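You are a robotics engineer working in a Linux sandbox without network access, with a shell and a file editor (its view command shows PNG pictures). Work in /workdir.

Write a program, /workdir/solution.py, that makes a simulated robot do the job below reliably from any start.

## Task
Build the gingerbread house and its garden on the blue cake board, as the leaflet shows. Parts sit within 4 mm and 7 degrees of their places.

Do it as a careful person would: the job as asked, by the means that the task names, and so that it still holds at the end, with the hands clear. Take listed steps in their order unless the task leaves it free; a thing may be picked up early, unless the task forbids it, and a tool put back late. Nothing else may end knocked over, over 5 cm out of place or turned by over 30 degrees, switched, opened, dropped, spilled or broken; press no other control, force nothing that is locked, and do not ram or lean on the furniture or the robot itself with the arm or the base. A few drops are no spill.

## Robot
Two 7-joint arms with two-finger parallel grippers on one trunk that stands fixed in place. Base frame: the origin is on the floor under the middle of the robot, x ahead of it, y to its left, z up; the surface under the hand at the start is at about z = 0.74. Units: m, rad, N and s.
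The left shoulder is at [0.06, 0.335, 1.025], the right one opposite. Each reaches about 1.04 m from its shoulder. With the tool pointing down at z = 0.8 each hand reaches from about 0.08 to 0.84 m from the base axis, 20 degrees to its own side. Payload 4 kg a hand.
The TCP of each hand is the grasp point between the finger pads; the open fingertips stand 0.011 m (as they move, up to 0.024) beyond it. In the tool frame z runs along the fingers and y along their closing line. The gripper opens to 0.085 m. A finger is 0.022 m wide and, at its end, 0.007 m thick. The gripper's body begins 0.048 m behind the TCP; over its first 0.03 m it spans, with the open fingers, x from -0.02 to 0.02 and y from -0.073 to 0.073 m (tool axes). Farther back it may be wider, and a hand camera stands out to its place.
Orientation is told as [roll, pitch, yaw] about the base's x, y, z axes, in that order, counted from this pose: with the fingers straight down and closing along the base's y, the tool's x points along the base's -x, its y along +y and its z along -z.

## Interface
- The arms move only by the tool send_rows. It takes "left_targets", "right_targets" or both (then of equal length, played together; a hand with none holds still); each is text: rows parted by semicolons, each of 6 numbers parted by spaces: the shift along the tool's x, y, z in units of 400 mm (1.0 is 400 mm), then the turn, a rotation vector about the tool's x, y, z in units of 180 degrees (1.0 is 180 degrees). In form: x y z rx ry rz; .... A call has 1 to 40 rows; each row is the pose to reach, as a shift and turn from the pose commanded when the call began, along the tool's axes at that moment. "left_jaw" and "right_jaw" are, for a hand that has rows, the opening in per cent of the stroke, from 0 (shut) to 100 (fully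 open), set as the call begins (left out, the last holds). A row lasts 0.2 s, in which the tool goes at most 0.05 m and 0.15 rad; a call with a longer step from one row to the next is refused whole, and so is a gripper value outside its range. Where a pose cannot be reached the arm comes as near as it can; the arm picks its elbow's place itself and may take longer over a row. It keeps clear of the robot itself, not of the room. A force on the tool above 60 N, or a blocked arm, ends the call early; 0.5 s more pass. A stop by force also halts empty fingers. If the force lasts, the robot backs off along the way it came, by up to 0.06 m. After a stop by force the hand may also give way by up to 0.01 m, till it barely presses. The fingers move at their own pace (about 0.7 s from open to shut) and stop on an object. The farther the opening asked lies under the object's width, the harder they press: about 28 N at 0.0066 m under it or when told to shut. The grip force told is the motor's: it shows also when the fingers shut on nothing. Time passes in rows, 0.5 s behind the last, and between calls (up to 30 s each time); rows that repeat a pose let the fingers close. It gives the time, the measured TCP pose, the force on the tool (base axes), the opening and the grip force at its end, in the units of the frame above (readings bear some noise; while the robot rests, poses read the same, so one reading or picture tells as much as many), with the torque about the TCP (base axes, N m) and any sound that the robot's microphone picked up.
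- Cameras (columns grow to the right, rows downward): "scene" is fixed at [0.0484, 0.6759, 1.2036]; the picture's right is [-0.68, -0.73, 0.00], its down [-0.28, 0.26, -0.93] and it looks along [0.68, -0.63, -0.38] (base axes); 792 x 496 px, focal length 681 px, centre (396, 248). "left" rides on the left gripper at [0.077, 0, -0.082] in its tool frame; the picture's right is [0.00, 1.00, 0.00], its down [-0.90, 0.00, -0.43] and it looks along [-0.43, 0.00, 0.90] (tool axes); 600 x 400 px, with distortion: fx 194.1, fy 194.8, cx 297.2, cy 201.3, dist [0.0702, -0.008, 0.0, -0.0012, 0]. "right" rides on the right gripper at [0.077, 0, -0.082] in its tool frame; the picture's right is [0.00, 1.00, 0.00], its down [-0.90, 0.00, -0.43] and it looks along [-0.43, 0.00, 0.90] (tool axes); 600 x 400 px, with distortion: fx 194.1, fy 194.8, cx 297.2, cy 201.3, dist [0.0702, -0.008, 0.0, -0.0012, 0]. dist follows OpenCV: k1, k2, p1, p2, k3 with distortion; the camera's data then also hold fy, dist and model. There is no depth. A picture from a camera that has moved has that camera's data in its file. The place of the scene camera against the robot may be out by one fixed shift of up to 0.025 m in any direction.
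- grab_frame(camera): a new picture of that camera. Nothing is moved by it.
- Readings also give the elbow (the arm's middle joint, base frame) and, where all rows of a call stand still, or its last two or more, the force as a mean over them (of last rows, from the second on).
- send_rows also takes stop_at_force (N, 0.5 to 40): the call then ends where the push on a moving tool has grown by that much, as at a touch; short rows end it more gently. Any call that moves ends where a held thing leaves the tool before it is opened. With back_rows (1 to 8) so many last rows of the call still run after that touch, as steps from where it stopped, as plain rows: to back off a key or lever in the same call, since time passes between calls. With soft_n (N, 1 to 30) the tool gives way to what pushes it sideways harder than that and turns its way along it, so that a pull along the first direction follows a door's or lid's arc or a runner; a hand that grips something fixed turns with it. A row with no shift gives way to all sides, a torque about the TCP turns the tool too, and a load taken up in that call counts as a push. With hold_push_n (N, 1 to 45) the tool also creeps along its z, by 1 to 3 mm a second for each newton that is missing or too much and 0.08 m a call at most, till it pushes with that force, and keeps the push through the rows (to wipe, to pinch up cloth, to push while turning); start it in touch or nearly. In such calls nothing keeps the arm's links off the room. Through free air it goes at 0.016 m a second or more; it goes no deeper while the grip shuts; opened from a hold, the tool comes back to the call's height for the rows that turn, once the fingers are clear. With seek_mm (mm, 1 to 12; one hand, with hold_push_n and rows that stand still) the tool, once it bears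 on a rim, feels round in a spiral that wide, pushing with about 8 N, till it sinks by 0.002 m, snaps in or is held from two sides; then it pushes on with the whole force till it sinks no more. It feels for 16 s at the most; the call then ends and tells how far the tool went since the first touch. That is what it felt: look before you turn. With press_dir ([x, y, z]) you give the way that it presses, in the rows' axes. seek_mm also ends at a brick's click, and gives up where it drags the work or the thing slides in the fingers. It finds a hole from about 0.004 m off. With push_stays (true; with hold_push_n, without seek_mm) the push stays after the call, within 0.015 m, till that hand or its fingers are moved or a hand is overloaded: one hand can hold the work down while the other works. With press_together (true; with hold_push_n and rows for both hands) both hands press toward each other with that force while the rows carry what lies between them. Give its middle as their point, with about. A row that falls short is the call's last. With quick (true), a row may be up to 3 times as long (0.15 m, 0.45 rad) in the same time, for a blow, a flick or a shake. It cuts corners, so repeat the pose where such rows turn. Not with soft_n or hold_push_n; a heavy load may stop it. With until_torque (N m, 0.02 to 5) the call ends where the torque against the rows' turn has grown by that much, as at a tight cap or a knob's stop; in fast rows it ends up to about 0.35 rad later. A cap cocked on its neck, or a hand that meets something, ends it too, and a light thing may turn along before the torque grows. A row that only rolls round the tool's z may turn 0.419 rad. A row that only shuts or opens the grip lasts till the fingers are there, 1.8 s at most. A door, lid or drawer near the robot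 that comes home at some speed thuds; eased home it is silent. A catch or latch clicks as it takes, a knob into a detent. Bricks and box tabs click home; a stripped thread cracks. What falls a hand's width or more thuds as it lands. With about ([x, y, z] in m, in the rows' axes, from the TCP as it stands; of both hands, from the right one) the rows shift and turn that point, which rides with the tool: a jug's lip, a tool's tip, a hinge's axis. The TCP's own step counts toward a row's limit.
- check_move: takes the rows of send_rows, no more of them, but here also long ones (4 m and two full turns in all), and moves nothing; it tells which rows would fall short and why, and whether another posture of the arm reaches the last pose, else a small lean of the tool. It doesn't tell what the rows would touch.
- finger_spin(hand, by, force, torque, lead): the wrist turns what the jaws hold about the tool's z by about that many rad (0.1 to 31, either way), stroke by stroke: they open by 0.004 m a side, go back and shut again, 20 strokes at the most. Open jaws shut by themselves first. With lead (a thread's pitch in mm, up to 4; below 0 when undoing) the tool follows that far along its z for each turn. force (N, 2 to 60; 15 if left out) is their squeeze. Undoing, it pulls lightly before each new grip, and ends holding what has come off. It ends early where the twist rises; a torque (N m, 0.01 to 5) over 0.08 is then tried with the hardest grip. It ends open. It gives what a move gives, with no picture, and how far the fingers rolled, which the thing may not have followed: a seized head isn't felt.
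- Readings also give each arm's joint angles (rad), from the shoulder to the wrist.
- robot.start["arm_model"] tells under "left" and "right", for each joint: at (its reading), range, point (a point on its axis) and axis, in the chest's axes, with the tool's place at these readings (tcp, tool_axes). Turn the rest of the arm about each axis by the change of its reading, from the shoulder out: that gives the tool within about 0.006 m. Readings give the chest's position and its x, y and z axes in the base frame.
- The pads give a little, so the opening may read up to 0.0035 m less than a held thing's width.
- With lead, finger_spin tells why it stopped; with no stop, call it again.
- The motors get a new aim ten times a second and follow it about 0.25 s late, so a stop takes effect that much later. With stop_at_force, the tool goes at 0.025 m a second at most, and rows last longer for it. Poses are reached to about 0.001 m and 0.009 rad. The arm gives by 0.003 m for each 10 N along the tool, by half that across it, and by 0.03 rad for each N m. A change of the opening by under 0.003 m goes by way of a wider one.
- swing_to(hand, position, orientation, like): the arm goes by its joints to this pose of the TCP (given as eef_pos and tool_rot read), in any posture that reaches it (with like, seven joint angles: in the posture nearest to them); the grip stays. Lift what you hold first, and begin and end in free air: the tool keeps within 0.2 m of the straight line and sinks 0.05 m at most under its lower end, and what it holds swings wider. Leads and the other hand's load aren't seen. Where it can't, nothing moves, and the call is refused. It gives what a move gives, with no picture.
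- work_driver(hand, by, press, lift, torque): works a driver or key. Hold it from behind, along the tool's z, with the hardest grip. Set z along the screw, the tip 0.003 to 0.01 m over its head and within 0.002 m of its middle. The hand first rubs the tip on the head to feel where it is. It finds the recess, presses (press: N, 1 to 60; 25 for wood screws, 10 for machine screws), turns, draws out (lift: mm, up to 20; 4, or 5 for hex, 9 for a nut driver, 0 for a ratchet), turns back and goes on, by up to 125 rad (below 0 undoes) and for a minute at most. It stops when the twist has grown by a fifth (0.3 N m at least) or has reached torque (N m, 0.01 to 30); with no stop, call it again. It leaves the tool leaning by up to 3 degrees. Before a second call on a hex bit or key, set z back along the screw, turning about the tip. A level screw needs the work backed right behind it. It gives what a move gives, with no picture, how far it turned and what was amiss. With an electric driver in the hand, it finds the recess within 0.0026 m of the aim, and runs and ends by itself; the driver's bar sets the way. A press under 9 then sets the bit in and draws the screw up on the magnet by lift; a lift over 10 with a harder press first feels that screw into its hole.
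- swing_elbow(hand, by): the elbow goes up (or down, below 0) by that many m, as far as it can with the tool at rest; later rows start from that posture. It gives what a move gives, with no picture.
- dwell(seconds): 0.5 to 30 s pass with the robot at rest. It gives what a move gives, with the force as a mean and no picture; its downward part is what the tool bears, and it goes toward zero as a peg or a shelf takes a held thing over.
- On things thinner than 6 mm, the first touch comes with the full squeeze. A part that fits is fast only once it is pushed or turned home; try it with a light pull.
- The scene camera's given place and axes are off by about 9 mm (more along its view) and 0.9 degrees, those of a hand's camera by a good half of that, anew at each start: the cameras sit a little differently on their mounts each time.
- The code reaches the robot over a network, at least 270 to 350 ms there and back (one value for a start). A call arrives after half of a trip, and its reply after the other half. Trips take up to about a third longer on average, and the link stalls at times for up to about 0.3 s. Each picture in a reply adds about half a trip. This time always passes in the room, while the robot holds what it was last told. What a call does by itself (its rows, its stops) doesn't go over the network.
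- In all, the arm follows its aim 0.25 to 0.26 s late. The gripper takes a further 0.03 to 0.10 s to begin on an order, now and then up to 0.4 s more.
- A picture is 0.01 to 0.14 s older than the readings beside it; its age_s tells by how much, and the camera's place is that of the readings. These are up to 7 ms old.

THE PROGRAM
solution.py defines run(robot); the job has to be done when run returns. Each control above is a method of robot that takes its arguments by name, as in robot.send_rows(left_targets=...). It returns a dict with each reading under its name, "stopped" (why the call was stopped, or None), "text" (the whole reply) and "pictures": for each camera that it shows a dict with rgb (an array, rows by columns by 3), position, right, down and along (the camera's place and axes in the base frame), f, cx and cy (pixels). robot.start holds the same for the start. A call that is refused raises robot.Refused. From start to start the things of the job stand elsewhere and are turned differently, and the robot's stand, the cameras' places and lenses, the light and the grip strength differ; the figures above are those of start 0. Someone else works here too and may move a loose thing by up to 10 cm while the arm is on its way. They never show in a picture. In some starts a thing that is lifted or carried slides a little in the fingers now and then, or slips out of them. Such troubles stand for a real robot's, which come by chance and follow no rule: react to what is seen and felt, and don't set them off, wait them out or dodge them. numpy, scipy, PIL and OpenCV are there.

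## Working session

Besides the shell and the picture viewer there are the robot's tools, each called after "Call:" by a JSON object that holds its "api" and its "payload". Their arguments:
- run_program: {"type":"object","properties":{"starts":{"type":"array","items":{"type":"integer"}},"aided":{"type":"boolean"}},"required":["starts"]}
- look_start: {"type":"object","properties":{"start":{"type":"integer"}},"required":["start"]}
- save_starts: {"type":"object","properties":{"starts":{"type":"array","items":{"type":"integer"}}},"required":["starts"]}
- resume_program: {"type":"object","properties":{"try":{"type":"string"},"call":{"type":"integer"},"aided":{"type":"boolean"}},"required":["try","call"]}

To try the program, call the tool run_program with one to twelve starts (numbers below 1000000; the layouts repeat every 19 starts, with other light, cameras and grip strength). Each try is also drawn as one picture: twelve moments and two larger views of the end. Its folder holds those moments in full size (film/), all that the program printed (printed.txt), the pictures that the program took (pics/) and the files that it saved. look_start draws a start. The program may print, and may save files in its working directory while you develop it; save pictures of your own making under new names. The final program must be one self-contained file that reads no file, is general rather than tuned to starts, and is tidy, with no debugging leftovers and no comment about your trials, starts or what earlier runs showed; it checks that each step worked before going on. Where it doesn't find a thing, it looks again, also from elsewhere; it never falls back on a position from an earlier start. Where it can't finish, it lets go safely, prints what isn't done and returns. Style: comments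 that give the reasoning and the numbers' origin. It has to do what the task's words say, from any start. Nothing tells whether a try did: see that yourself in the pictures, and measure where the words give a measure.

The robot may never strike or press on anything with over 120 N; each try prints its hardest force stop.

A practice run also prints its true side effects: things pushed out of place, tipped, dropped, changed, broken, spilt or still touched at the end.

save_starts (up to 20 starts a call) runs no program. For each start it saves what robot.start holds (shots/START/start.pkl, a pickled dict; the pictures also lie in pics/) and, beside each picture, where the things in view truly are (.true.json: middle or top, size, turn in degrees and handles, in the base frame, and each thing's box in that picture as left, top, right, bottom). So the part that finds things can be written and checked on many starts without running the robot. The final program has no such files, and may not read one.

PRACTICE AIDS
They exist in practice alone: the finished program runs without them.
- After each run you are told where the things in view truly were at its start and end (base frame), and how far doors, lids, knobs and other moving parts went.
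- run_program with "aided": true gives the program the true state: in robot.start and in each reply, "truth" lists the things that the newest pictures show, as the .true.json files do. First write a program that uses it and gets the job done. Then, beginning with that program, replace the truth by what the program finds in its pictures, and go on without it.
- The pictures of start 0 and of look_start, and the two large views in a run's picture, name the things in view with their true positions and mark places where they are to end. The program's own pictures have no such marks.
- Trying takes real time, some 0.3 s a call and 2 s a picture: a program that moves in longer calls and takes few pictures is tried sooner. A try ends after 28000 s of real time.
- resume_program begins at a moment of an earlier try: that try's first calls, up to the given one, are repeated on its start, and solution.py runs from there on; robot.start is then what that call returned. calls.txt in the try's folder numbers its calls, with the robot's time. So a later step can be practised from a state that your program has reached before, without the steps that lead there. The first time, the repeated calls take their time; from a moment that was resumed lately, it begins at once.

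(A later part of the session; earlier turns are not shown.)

View /workdir/tmp/sc0.png

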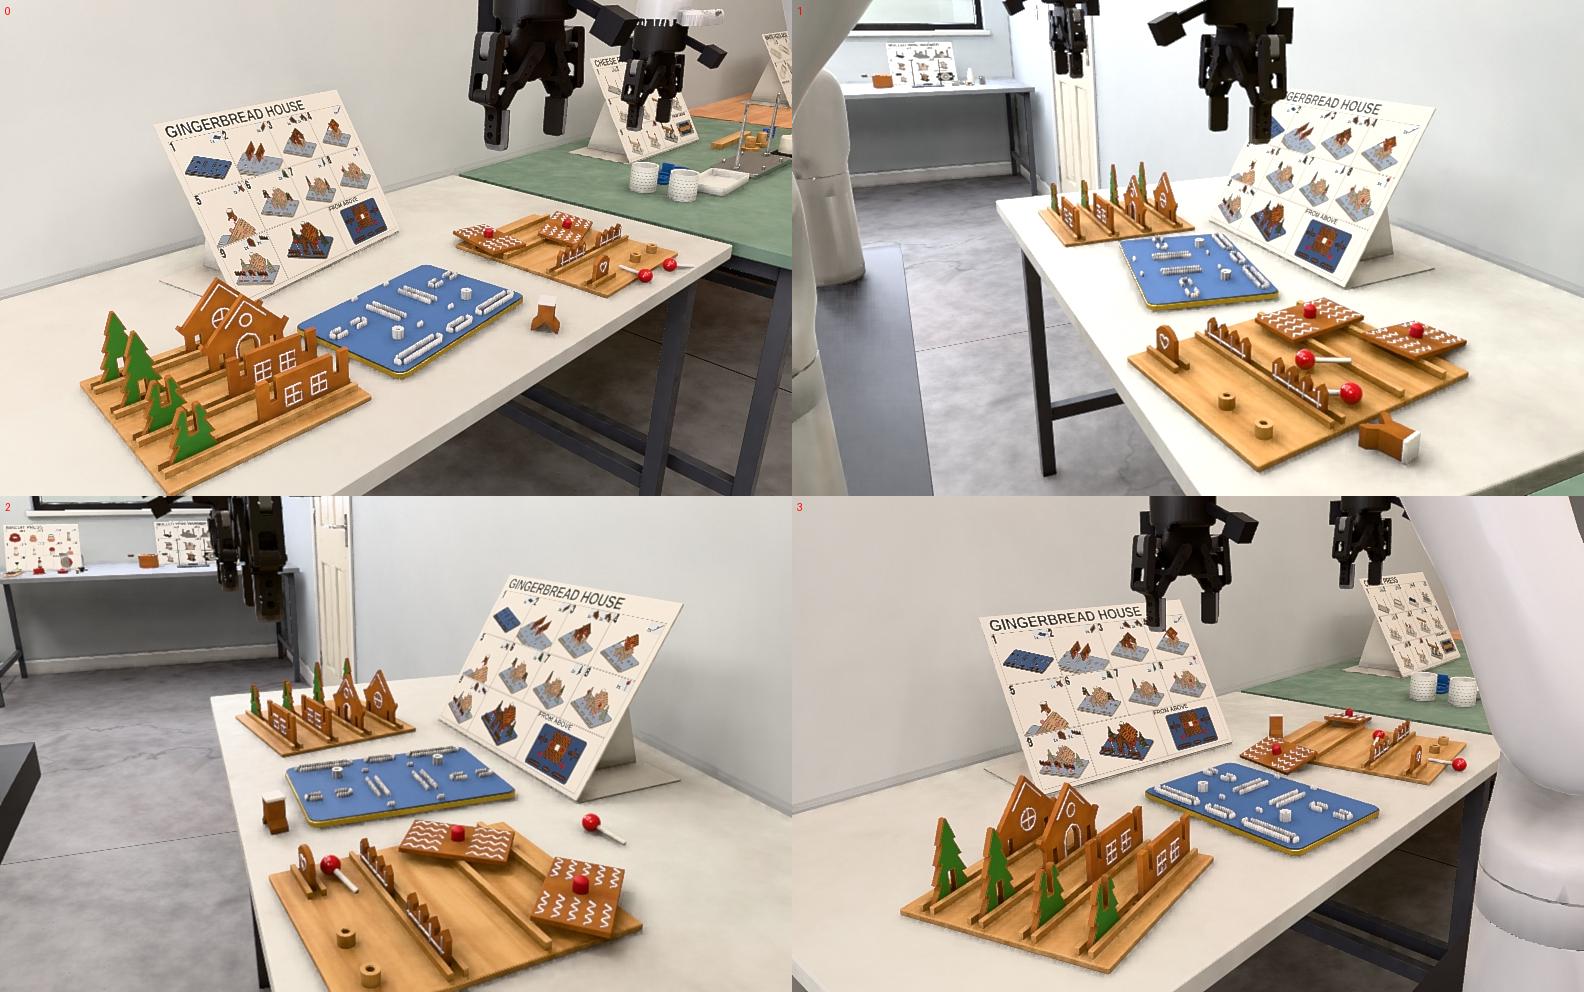

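View /workdir/tmp/leaf.png

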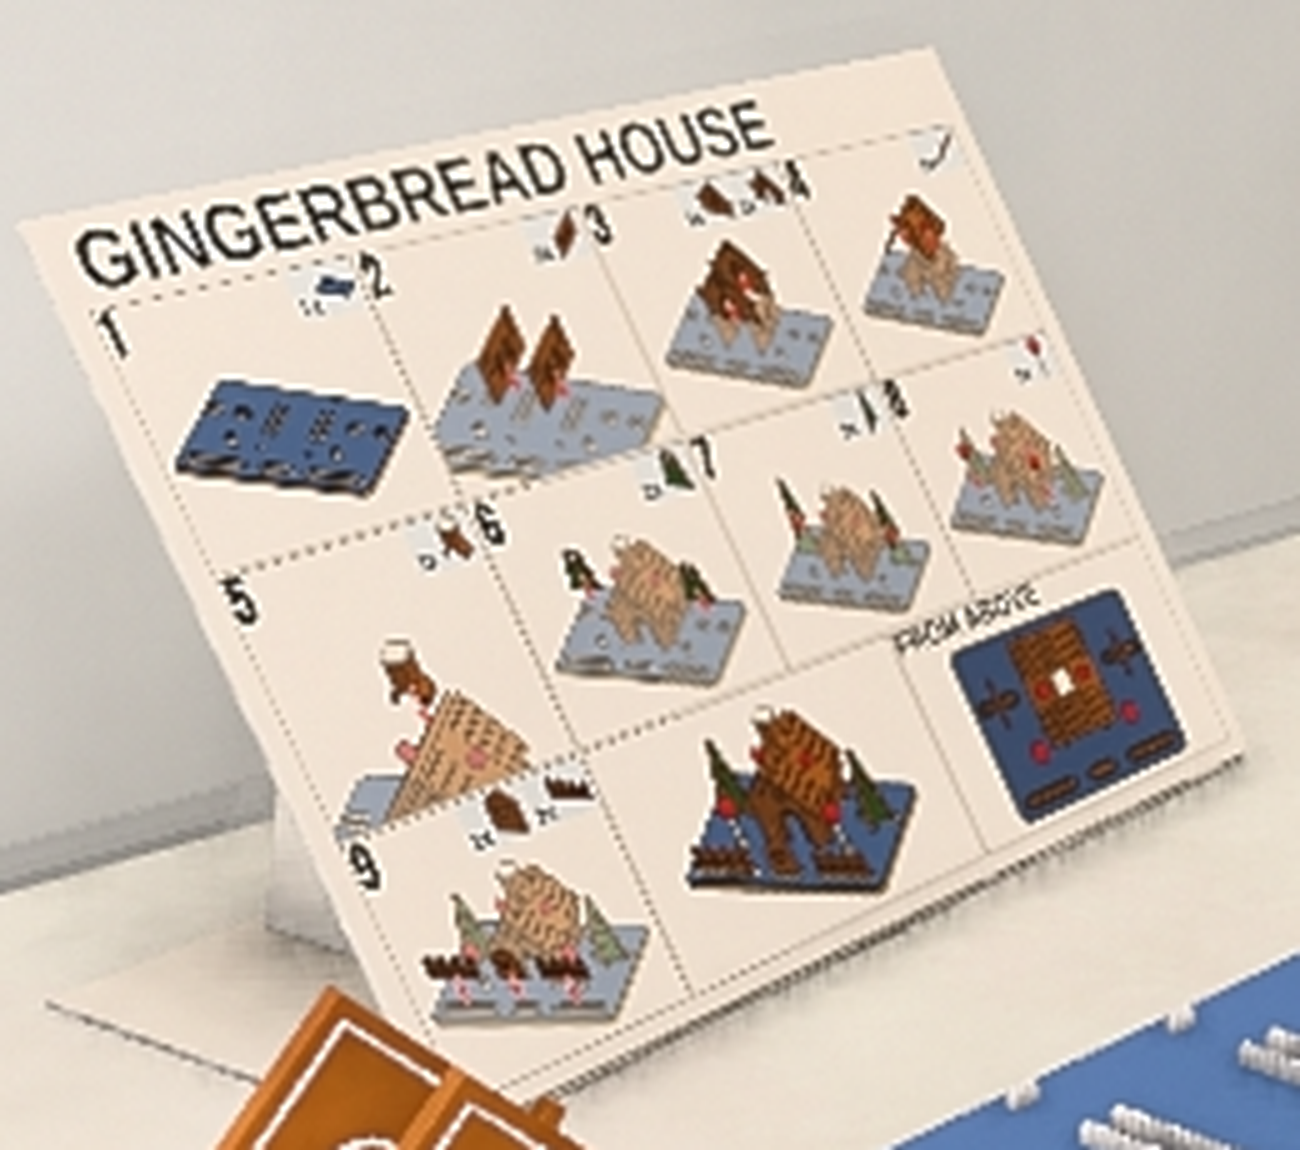

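View /workdir/tmp/sc1.png

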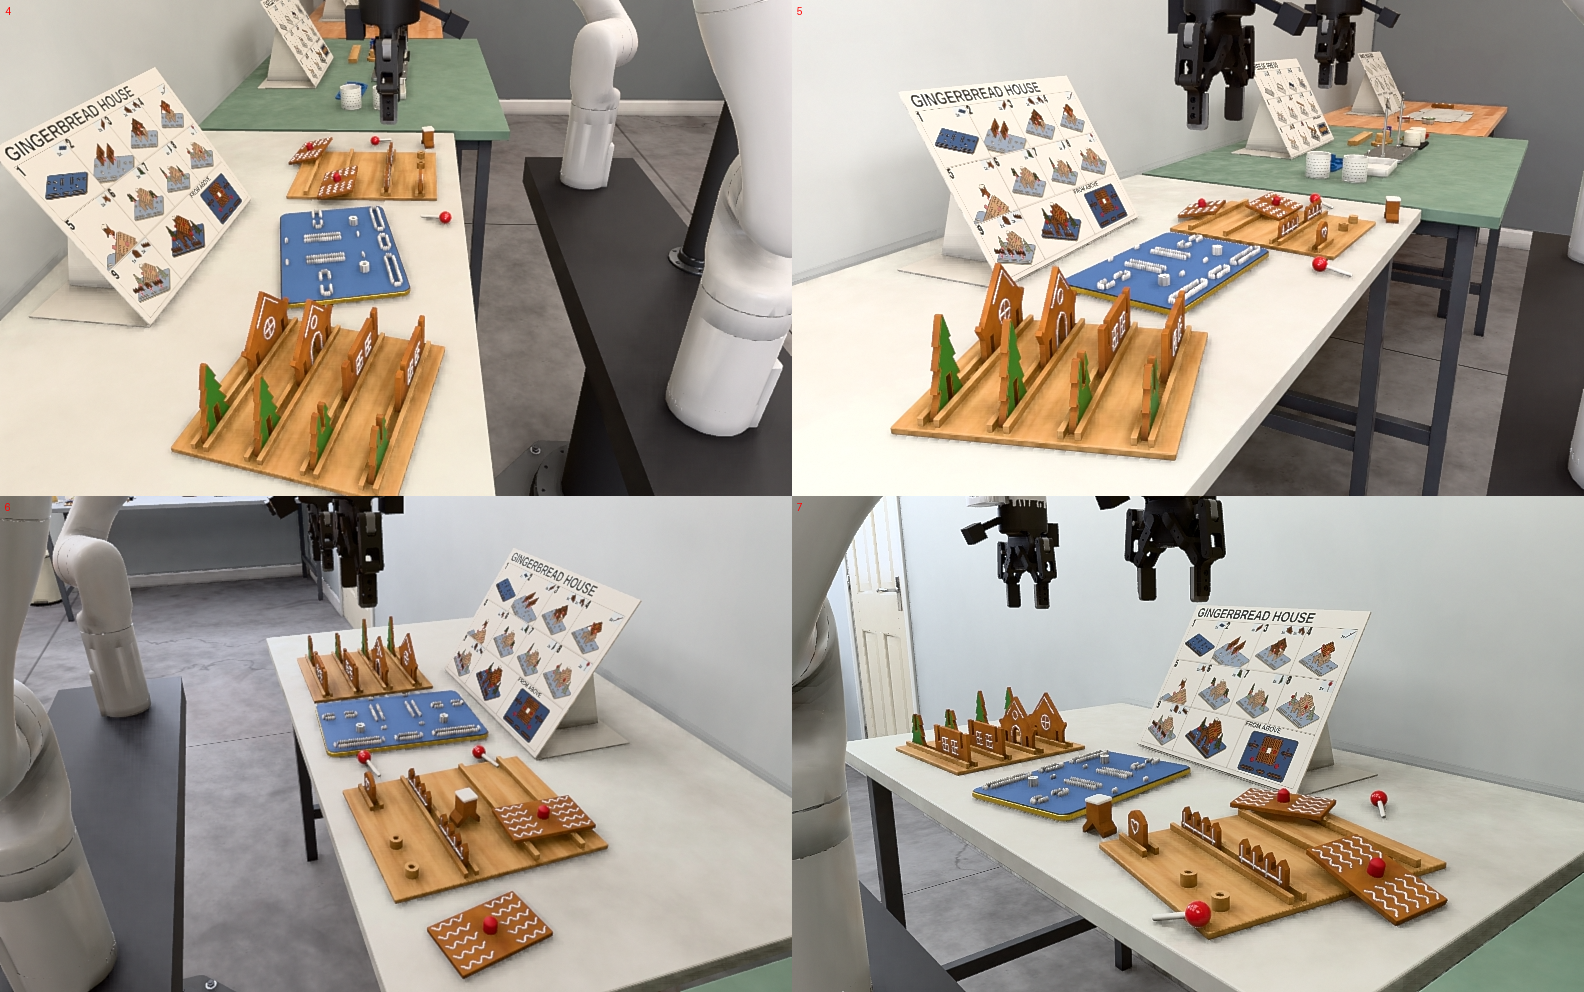

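View /workdir/tmp/sc2.png

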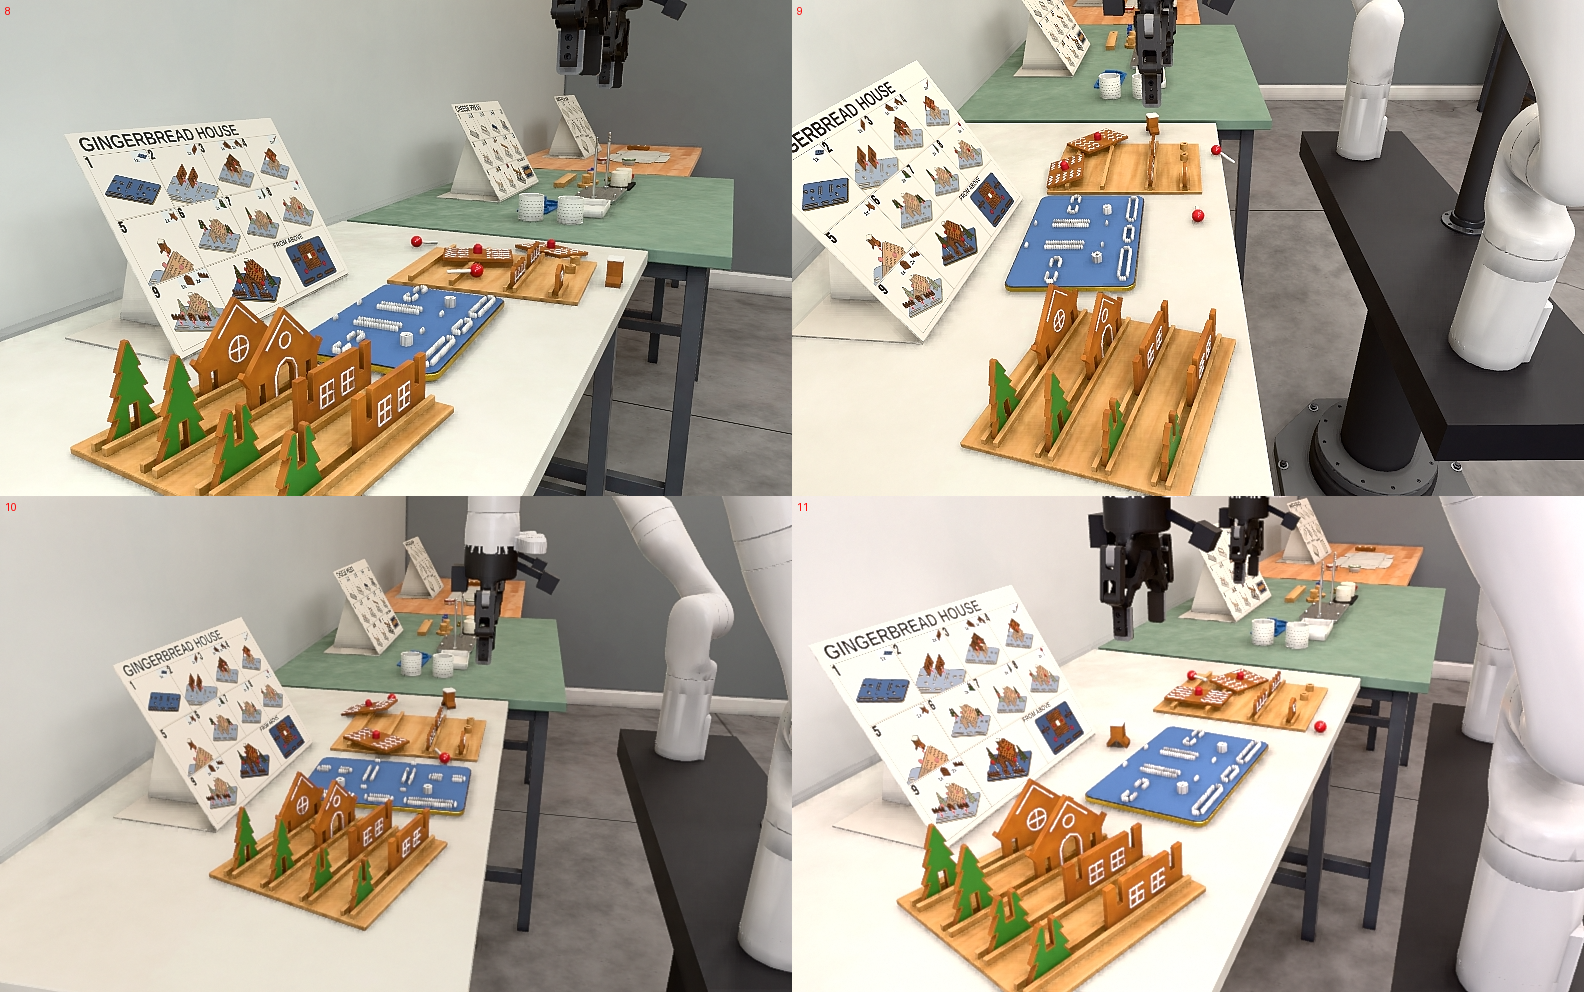

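View /workdir/tmp/sc3.png

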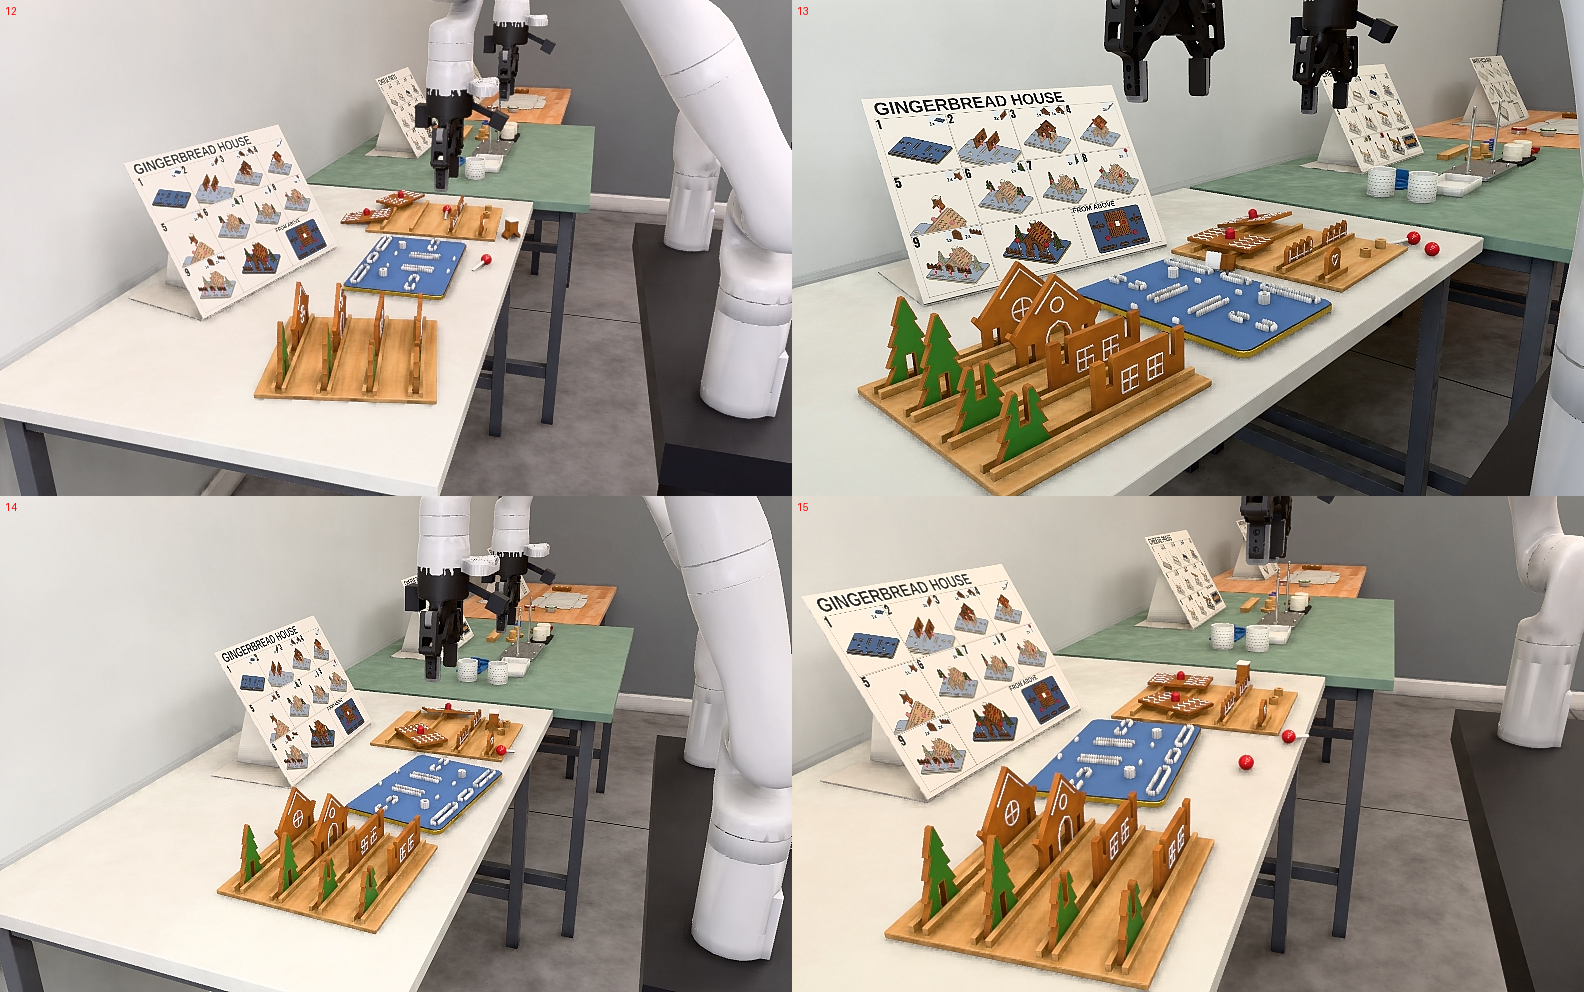

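View /workdir/tmp/sc4.png

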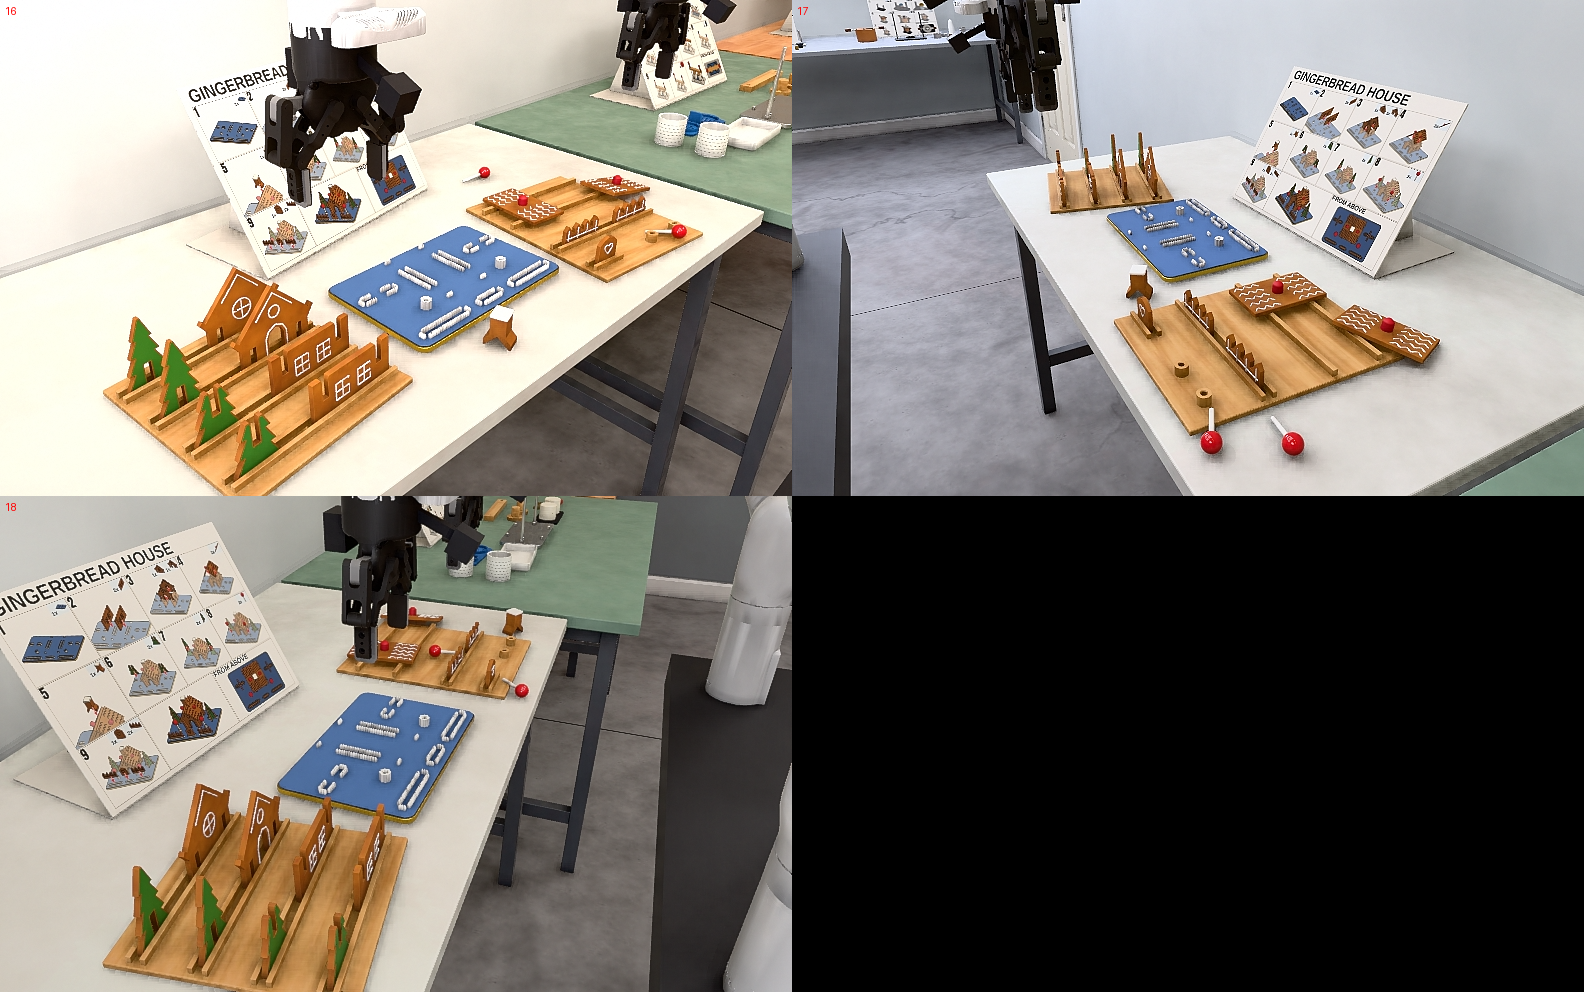

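```bash
cd /workdir; mkdir -p exp; cat > exp/base.py <<'EOF'
import numpy as np, pickle, time
from scipy.spatial.transform import Rotation as Rot
R0=np.diag([-1.,1.,-1.])
def rpy(r,p,y): return Rot.from_euler('xyz',[r,p,y]).as_matrix()@R0
def D(*a): return rpy(*np.radians(a))
class Bot:
    def __init__(s,robot):
        s.r=robot; s.last=robot.start; s.cmd={}; s.log=[]; s.n=0
        for h in('left','right'): s.cmd[h]=s.pose(h)
    def pose(s,h): return np.array(s.last[h+'_eef_pos']),rpy(*s.last[h+'_tool_rot'])
    def go(s,h,p,R,jaw=None,step=0.04,rstep=0.12,hold=0,**kw):
        p0,Ra=s.cmd[h]; p=np.array(p,float)
        d=Ra.T@(p-p0); w=Rot.from_matrix(Ra.T@R).as_rotvec()
        n=max(1,int(np.ceil(max(np.linalg.norm(d)/step,np.linalg.norm(w)/rstep))))
        if n>38:
            s.go(h,p0+Ra@d/2,Ra@Rot.from_rotvec(w/2).as_matrix(),jaw,step,rstep); return s.go(h,p,R,jaw,step,rstep,hold,**kw)
        rows=[np.r_[d*k/n/0.4,w*k/n/np.pi] for k in list(range(1,n+1))+[n]*hold]
        a={h+'_targets':';'.join(' '.join('%.6f'%v for v in r) for r in rows)}
        if jaw is not None: a[h+'_jaw']=jaw
        t=time.time()
        s.last=s.r.send_rows(**a,**kw)
        pm,Rm=s.pose(h)
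        e=np.linalg.norm(pm-p); er=Rot.from_matrix(R.T@Rm).magnitude()
        print('go',h,p.round(4),'err',((pm-p)*1000).round(1),round(er,4),'stop',s.last['stopped'],'pics',list(s.last.get('pictures',{})),'t',s.last['time'],'real %.1f'%(time.time()-t),'q',s.last[h+'_joint angles'],'F',s.last[h+'_ft_force'],'w',s.last[h+'_width'])
        s.cmd[h]=(p,R) if e<0.004 and er<0.03 and not s.last['stopped'] else (pm,Rm)
        return s.last
    def snap(s,cam,tag=''):
        t=time.time()
        r=s.r.grab_frame(camera=cam)
        s.log.append(dict(tag=tag,cam=cam,reply=r,last=s.last))
        print('snap',len(s.log)-1,cam,tag,'real %.1f'%(time.time()-t))
        return r
    def save(s): pickle.dump(dict(start=s.r.start,log=s.log),open('log.pkl','wb'))
EOF
cat > exp/e1.py <<'EOF'
def run(robot):
    b=Bot(robot)
    T=robot.start['truth']; print(T)
    b.go('right',[0.45,-0.4,1.05],D(0,0,0))
    print(b.last['text']); print(b.last.keys())
    c=np.array([0.549,-0.011,0.75])
    b.go('left',[0.55,0.0,1.0],D(0,0,0),hold=2); r=b.snap('left','board'); print(r['text'],r.keys())
    # leaflet
    for y in (0.09,0.0,-0.09):
        b.go('left',[0.66,y,0.93],D(0,-30,0),hold=2); b.snap('left','leaf')
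    b.go('left',[0.55,0.0,1.0],D(0,0,0))
    for yaw in (0,45,90,135,180):
        R=D(0,0,yaw)
        for dx,dy in ((0,0),(0,0.08),(0,-0.08)):
            b.go('left',[c[0]+dx,c[1]+dy,0.83 if dy==0 else 0.80],R,hold=2); b.snap('left','board')
        b.go('left',[c[0],c[1],0.86],R)
    b.go('left',[0.5,0.1,1.0],D(0,0,90))
    b.go('left',[0.45,0.3,1.0],D(0,0,0))
    b.save()
EOF
cat exp/base.py exp/e1.py > solution.py
```

```text
(no output)
```

Call:
{"api": "run_program", "payload": {"starts": [4], "aided": true}}

```text
start 4: the program ran to its end; ended at 69 s after 47 calls; force stops 0; side effects: none; picture: runs/003_start4/film.png
truly, at the start (base frame, m): blue cake board middle [0.549, -0.011, 0.752], turned -77.0 degrees; gingerbread door gable middle [0.543, 0.272, 0.797], turned -103.0 degrees; gingerbread window gable middle [0.606, 0.257, 0.797], turned -103.0 degrees; gingerbread wall middle [0.416, 0.302, 0.776], turned -103.0 degrees; forked tree half middle [0.447, 0.434, 0.78], turned -103.0 degrees; pointed tree half middle [0.574, 0.404, 0.795], turned -103.0 degrees; gingerbread fence middle [0.48, -0.283, 0.766], turned -90.0 degrees; gingerbread roof panel middle [0.584, -0.263, 0.769], turned -179.0 degrees; lollipop middle [0.379, -0.137, 0.748], turned -117.0 degrees; gingerbread wall middle [0.48, 0.287, 0.776], turned -103.0 degrees; forked tree half middle [0.511, 0.419, 0.78], turned -103.0 degrees; pointed tree half middle [0.637, 0.389, 0.795], turned -103.0 degrees; gingerbread fence middle [0.48, -0.407, 0.766], turned -90.0 degrees; gingerbread roof panel middle [0.675, -0.454, 0.763], turned 171.0 degrees; lollipop middle [0.511, -0.547, 0.748], turned 133.0 degrees; gingerbread gate middle [0.41, -0.257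, 0.77], turned -90.0 degrees
truly, at the end (base frame, m): blue cake board middle [0.549, -0.011, 0.752], turned -77.0 degrees; gingerbread door gable middle [0.543, 0.272, 0.797], turned -103.0 degrees; gingerbread window gable middle [0.606, 0.257, 0.797], turned -103.0 degrees; gingerbread wall middle [0.416, 0.302, 0.776], turned -103.0 degrees; forked tree half middle [0.447, 0.434, 0.78], turned -103.0 degrees; pointed tree half middle [0.574, 0.404, 0.795], turned -103.0 degrees; gingerbread fence middle [0.48, -0.283, 0.766], turned -90.0 degrees; gingerbread roof panel middle [0.584, -0.263, 0.769], turned -179.0 degrees; lollipop middle [0.379, -0.137, 0.748], turned -117.0 degrees; gingerbread wall middle [0.48, 0.287, 0.776], turned -103.0 degrees; forked tree half middle [0.511, 0.419, 0.78], turned -103.0 degrees; pointed tree half middle [0.637, 0.389, 0.795], turned -103.0 degrees; gingerbread fence middle [0.48, -0.407, 0.766], turned -90.0 degrees; gingerbread roof panel middle [0.675, -0.454, 0.763], turned 171.0 degrees; lollipop middle [0.511, -0.547, 0.748], turned 133.0 degrees; gingerbread gate middle [0.41, -0.257, 0.77], turned -90.0 degrees
.1, 0.3] w 0.0855
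snap 10 left board real 1.6
go left [0.549 0.069 0.8  ] err [ 0.   0.7 -1. ] 0.0022 stop None pics [] t 37.5 real 1.4 q [0.457, 0.833, -0.054, 1.428, 0.052, 0.881, 1.044] F [0.3, -0.3, -0.2] w 0.0855
snap 11 left board real 1.8
go left [ 0.549 -0.091  0.8  ] err [-2.7 -0.3 -0.6] 0.0022 stop None pics [] t 40.0 real 2.0 q [0.703, 1.025, -0.023, 0.99, 0.023, 1.126, 0.845] F [0.0, 0.2, -0.2] w 0.0855
snap 12 left board real 1.7
go left [ 0.549 -0.011  0.86 ] err [-2.1 -1.6 -0.1] 0.0029 stop None pics [] t 42.1 real 1.1 q [0.59, 0.838, -0.042, 1.187, 0.033, 1.117, 0.937] F [-0.4, -0.6, -0.4] w 0.0855
go left [ 0.549 -0.011  0.83 ] err [-0.3 -0.2 -0.1] 0.0043 stop None pics [] t 44.8 real 1.6 q [0.691, 0.873, 0.168, 1.22, -0.148, 1.058, 0.274] F [-0.2, -0.5, -0.4] w 0.0855
snap 13 left board real 1.9
go left [0.549 0.069 0.8  ] err [-0.3 -1.9  0. ] 0.0027 stop None pics [] t 47.3 real 1.1 q [0.574, 0.833, 0.147, 1.428, -0.14, 0.89, 0.398] F [0.1, 0.1, -0.4] w 0.0855
snap 14 left board real 1.5
go left [ 0.549 -0.091  0.8  ] err [ 1.  -0.5  0.8] 0.0034 stop None pics [] t 49.9 real 1.2 q [0.77, 1.028, 0.152, 0.979, -0.141, 1.143, 0.152] F [-0.2, 0.1, 0.0] w 0.0855
snap 15 left board real 1.6
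go left [ 0.549 -0.011  0.86 ] err [ 0.4 -0.8  1.4] 0.0048 stop None pics [] t 51.9 real 0.9 q [0.689, 0.836, 0.169, 1.187, -0.141, 1.126, 0.269] F [0.2, 1.1, 0.2] w 0.0855
go left [ 0.549 -0.011  0.83 ] err [-0.1 -0.4  0.6] 0.0032 stop None pics [] t 54.5 real 1.5 q [0.775, 0.887, 0.342, 1.222, -0.3, 1.082, -0.41] F [-0.1, 0.8, 0.2] w 0.0855
snap 16 left board real 1.7
go left [0.549 0.069 0.8  ] err [0.6 0.1 1.1] 0.0043 stop None pics [] t 57.0 real 1.4 q [0.661, 0.841, 0.316, 1.431, -0.3, 0.916, -0.264] F [0.2, 0.7, -0.1] w 0.0855
snap 17 left board real 2.0
go left [ 0.549 -0.091  0.8  ] err [-1.2  0.3 -0.7] 0.0032 stop None pics [] t 59.6 real 1.5 q [0.848, 1.037, 0.344, 0.995, -0.325, 1.157, -0.534] F [0.8, -0.7, -0.9] w 0.0855
snap 18 left board real 1.6
go left [ 0.549 -0.011  0.86 ] err [-1.  -0.4 -1.6] 0.0056 stop None pics [] t 61.7 real 1.3 q [0.773, 0.85, 0.344, 1.199, -0.288, 1.138, -0.419] F [-0.8, -0.7, -1.6] w 0.0855
go left [0.5 0.1 1. ] err [0.1 0.1 1.2] 0.005 stop None pics [] t 65.3 real 2.5 q [0.476, 0.478, -0.005, 1.377, 0.005, 1.283, 1.089] F [-0.1, -0.2, 0.4] w 0.0855
go left [0.45 0.3  1.  ] err [ 0.4 -0.6  1.3] 0.005 stop None pics [] t 69.0 real 2.6 q [-0.108, 0.255, -0.23, 1.723, 0.063, 1.169, 3.005] F [0.8, -1.2, 1.4] w 0.0855
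```

```bash
cd /workdir; ls runs/003_start4 runs/003_start4/pics | head -70; cut -c1-330 runs/003_start4/printed.txt | head -60; head -5 runs/003_start4/calls.txt | cut -c1-300
```

```text
runs/003_start4:
calls.txt
film
film.png
log.pkl
pics
printed.txt
solution.py

runs/003_start4/pics:
000_left.json
000_left.png
000_right.json
000_right.png
000_scene.json
000_scene.png
003_left.json
003_left.png
006_left.json
006_left.png
008_left.json
008_left.png
010_left.json
010_left.png
014_left.json
014_left.png
017_left.json
017_left.png
019_left.json
019_left.png
023_left.json
023_left.png
025_left.json
025_left.png
027_left.json
027_left.png
031_left.json
031_left.png
034_left.json
034_left.png
036_left.json
036_left.png
040_left.json
040_left.png
042_left.json
042_left.png
044_left.json
044_left.png
048_left.json
048_left.png
051_left.json
051_left.png
053_left.json
053_left.png
[{'name': 'blue cake board', 'centre': [0.549, -0.011, 0.752], 'size': [0.3, 0.2, 0.025], 'yaw': -77.0, 'tilt': 0, 'foot_top_z': [0.74, 0.765]}, {'name': 'gingerbread door gable', 'centre': [0.543, 0.272, 0.797], 'size': [0.126, 0.007, 0.098], 'yaw': -103.0, 'tilt': 0, 'foot_top_z': [0.748, 0.846]}, {'name': 'gingerbread window 
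go right [ 0.45 -0.4   1.05] err [ 1.  -0.9 -0.2] 0.0054 stop None pics [] t 1.3 real 0.8 q [-1.045, 0.717, -1.609, 1.567, 0.714, 1.597, 2.59] F [0.4, 0.1, -0.2] w 0.0853
time: 1.3
left_eef_pos: [0.4491, 0.0972, 1.0376]
left_tool_rot: [0.0, 0.0, 0.0]
left_ft_force: [0.2, 0.0, 0.7]
left_moment: [0.0, 0.0, 0.02]
left_width: 0.0855
left_finger_force: 0.1
left_joint angles: [0.199, 0.407, -0.508, 1.429, 0.197, 1.356, 2.426]
left_elbow: [0.2203, 0.3044, 1.4138]
right_eef_pos: [0.451, -0.4009, 1.0498]
right_tool_rot: [0.005, -0.002, 0.0]
right_ft_force: [0.4, 0.1, -0.2]
right_moment: [-0.05, -0.02, 0.01]
right_width: 0.0853
right_finger_force: 0.1
right_joint angles: [-1.045, 0.717, -1.609, 1.567, 0.714, 1.597, 2.59]
right_elbow: [0.1837, -0.5718, 1.3448]
right joints allow a turn about the tool's z of: [6.283, -0.873]
chest position: [-0.0001, 0.0, 1.0246]
chest axes: [[1.0, 0.0, 0.0], [0.0, 1.0, 0.0], [0.0, 0.0, 1.0]]
dict_keys(['stopped', 'text', 'time', 'left_eef_pos', 'left_tool_rot', 'left_ft_force', 'left_moment', 'left_width', 'left_finger_force', 'left_joint angles', 'left_elbow', 'right_eef_pos', 'right_tool_rot', 'right_ft_force', 'right_moment', 'right_width', 'right_finger_force', 'right_joint angles', 'right_elbow', "right joints 
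go left [0.55 0.   1.  ] err [ 0.   1.1 -0.1] 0.0 stop None pics [] t 3.5 real 1.2 q [0.401, 0.764, -0.456, 0.937, 0.311, 1.497, 2.375] F [-0.1, 0.0, 0.4] w 0.0855
snap 0 left board real 1.7
taken dict_keys(['stopped', 'text', 'taken', 'truth', 'pictures'])
go left [0.66 0.09 0.93] err [-1.  -0.8  0.8] 0.0056 stop None pics [] t 6.3 real 1.3 q [0.347, 0.63, -0.243, 1.522, 0.689, 0.646, 2.142] F [-0.1, -0.8, -0.1] w 0.0855
snap 1 left leaf real 1.9
go left [0.66 0.   0.93] err [-0.6  0.7 -1.3] 0.0026 stop None pics [] t 8.8 real 1.1 q [0.504, 0.731, -0.239, 1.332, 0.696, 0.778, 2.059] F [0.1, -0.5, 0.3] w 0.0855
snap 2 left leaf real 1.5
go left [ 0.66 -0.09  0.93] err [-0.8  0.3 -0.1] 0.0026 stop None pics [] t 11.2 real 1.2 q [0.658, 0.862, -0.216, 1.056, 0.661, 0.941, 2.053] F [-0.6, -0.1, -0.7] w 0.0855
snap 3 left leaf real 1.6
go left [0.55 0.   1.  ] err [-0.5  0.9  0.9] 0.0049 stop None pics [] t 13.8 real 1.2 q [0.403, 0.759, -0.45, 0.942, 0.305, 1.494, 2.381] F [0.6, -0.4, 0.7] w 0.0855
go left [ 0.549 -0.011  0.83 ] err [-1.3 -0.1  0.3] 0.004 stop None pics [] t 16.0 real 1.4 q [0.408, 0.918, -0.421, 1.206, 0.374, 1.093, 2.293] F [1.0, -0.1, 0.4] w 0.0855
snap 4 left board real 1.6
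go left [0.549 0.069 0.8  ] err [-1.3  0.   0.1] 0.004 stop None pics [] t 18.4 real 1.3 q [0.269, 0.874, -0.401, 1.419, 0.386, 0.925, 2.37] F [-0.9, 0.2, 0.9] w 0.0855
snap 5 left board real 2.0
go left [ 0.549 -0.091  0.8  ] err [-1.4  0.7  0.5] 0.0045 stop None pics [] t 21.0 real 1.3 q [0.553, 1.061, -0.396, 0.977, 0.377, 1.164, 2.234] F [0.4, -0.4, -0.5] w 0.0855
snap 6 left board real 1.6
go left [ 0.549 -0.011  0.86 ] err [ 0.6 -0.1  0.3] 0.0054 stop None pics [] t 22.9 real 1.3 q [0.401, 0.885, -0.435, 1.171, 0.363, 1.155, 2.307] F [-0.7, 1.1, 0.8] w 0.0855
go left [ 0.549 -0.011  0.83 ] err [ 0.3 -0.6 -0.2] 0.0063 stop None pics [] t 25.6 real 1.7 q [0.499, 0.895, -0.223, 1.197, 0.197, 1.075, 1.62] F [0.0, 0.8, -0.1] w 0.0855
snap 7 left board real 1.9
go left [0.549 0.069 0.8  ] err [0.  1.1 0.2] 0.0045 stop None pics [] t 27.9 real 1.2 q [0.358, 0.85, -0.232, 1.415, 0.222, 0.906, 1.705] F [0.3, -0.1, 0.4] w 0.0855
snap 8 left board real 1.5
go left [ 0.549 -0.091  0.8  ] err [ 0.9 -1.   0.4] 0.0063 stop None pics [] t 30.5 real 1.4 q [0.62, 1.051, -0.229, 0.955, 0.215, 1.162, 1.534] F [-0.7, 0.4, 0.1] w 0.0855
snap 9 left board real 1.6
go left [ 0.549 -0.011  0.86 ] err [ 0.6 -0.9 -0.4] 0.002 stop None pics [] t 32.4 real 0.9 q [0.499, 0.855, -0.223, 1.175, 0.185, 1.129, 1.628] F [0.0, -0.7, -0.1] w 0.0855
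go left [ 0.549 -0.011  0.83 ] err [ 0.6 -0.6 -0.9] 0.0037 stop None pics [] t 35.1 real 1.5 q [0.59, 0.881, -0.037, 1.204, 0.037, 1.059, 0.937] F [-0.1, -0.1, 0.3] w 0.0855
snap 10 left board real 1.6
go left [0.549 0.069 0.8  ] err [ 0.   0.7 -1. ] 0.0022 stop None pics [] t 37.5 real 1.4 q [0.457, 0.833, -0.054, 1.428, 0.052, 0.881, 1.044] F [0.3, -0.3, -0.2] w 0.0855
snap 11 left board real 1.8
go left [ 0.549 -0.091  0.8  ] err [-2.7 -0.3 -0.6] 0.0022 stop None pics [] t 40.0 real 2.0 q [0.703, 1.025, -0.023, 0.99, 0.023, 1.126, 0.845] F [0.0, 0.2, -0.2] w 0.0855
snap 12 left board real 1.7
go left [ 0.549 -0.011  0.86 ] err [-2.1 -1.6 -0.1] 0.0029 stop None pics [] t 42.1 real 1.1 q [0.59, 0.838, -0.042, 1.187, 0.033, 1.117, 0.937] F [-0.4, -0.6, -0.4] w 0.0855
go left [ 0.549 -0.011  0.83 ] err [-0.3 -0.2 -0.1] 0.0043 stop None pics [] t 44.8 real 1.6 q [0.691, 0.873, 0.168, 1.22, -0.148, 1.058, 0.274] F [-0.2, -0.5, -0.4] w 0.0855
snap 13 left board real 1.9
go left [0.549 0.069 0.8  ] err [-0.3 -1.9  0. ] 0.0027 stop None pics [] t 47.3 real 1.1 q [0.574, 0.833, 0.147, 1.428, -0.14, 0.89, 0.398] F [0.1, 0.1, -0.4] w 0.0855
snap 14 left board real 1.5
go left [ 0.549 -0.091  0.8  ] err [ 1.  -0.5  0.8] 0.0034 stop None pics [] t 49.9 real 1.2 q [0.77, 1.028, 0.152, 0.979, -0.141, 1.143, 0.152] F [-0.2, 0.1, 0.0] w 0.0855
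snap 15 left board real 1.6
1 1.3 s send_rows
2 3.5 s send_rows
3 3.9 s grab_frame
4 6.3 s send_rows
5 6.7 s grab_frame
```

View /workdir/runs/003_start4/film.png

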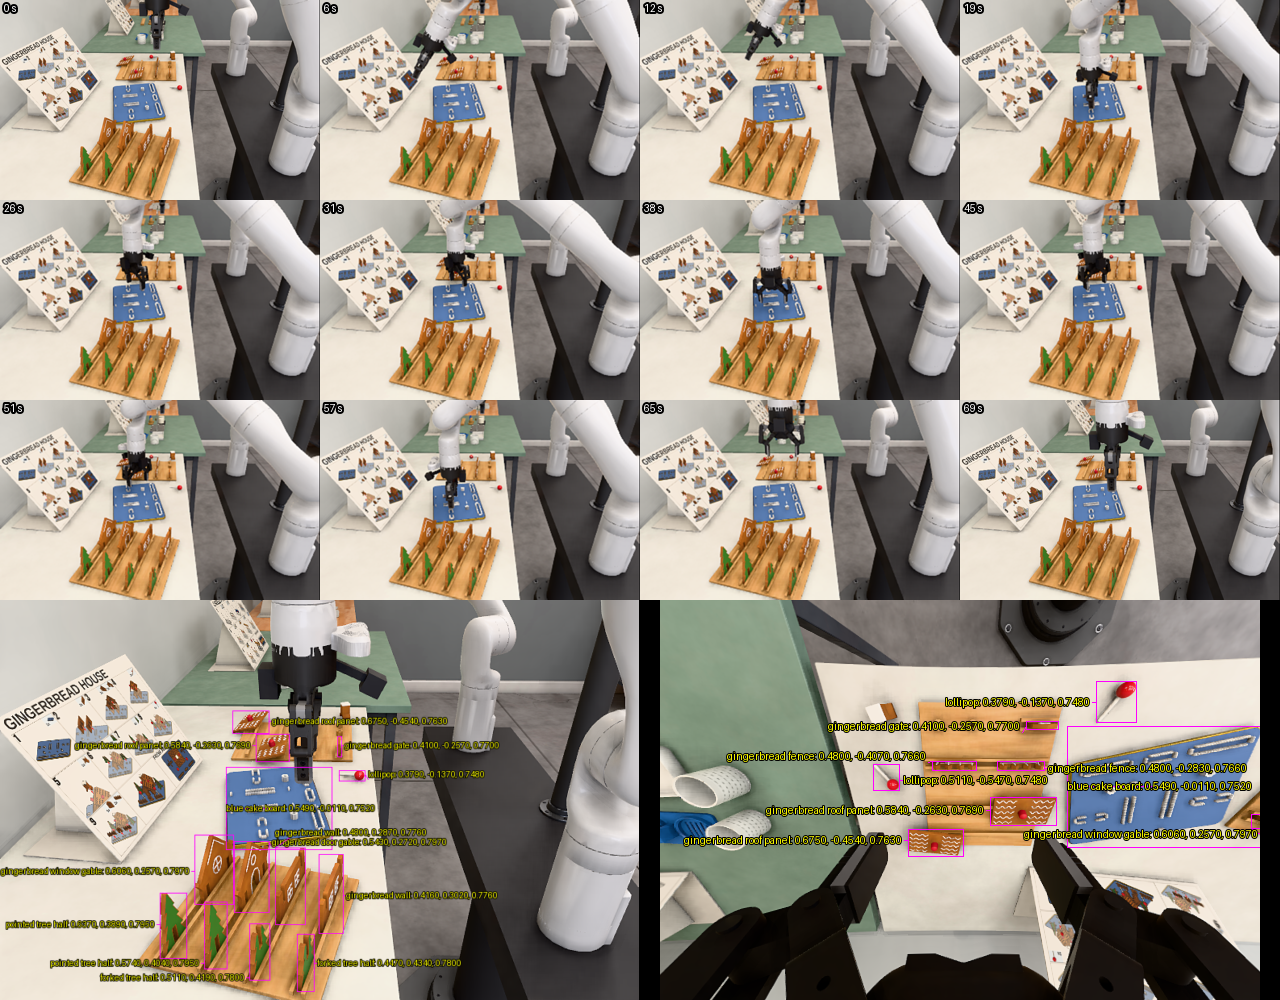

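```bash
cd /workdir; python3 -c "
from PIL import Image
P='runs/003_start4/pics/'
im=Image.new('RGB',(1200,1600))
im.paste(Image.open(P+'008_left.png').resize((1200,800),Image.LANCZOS),(0,0))
im.paste(Image.open(P+'014_left.png').resize((1200,800),Image.LANCZOS),(0,800))
im.save('tmp/a.png')
"; cat runs/003_start4/pics/014_left.json
```

```text
{"position": [0.471, -0.0104, 0.9117], "right": [0.003, 1.0, -0.001], "down": [0.9024, -0.0022, 0.4309], "along": [0.4309, -0.0022, -0.9024], "f": 194.1, "cx": 297.2, "cy": 201.3, "fy": 194.8, "dist": [0.0702, -0.008, 0.0, -0.0012, 0], "model": "radial", "age_s": 0.047}
```

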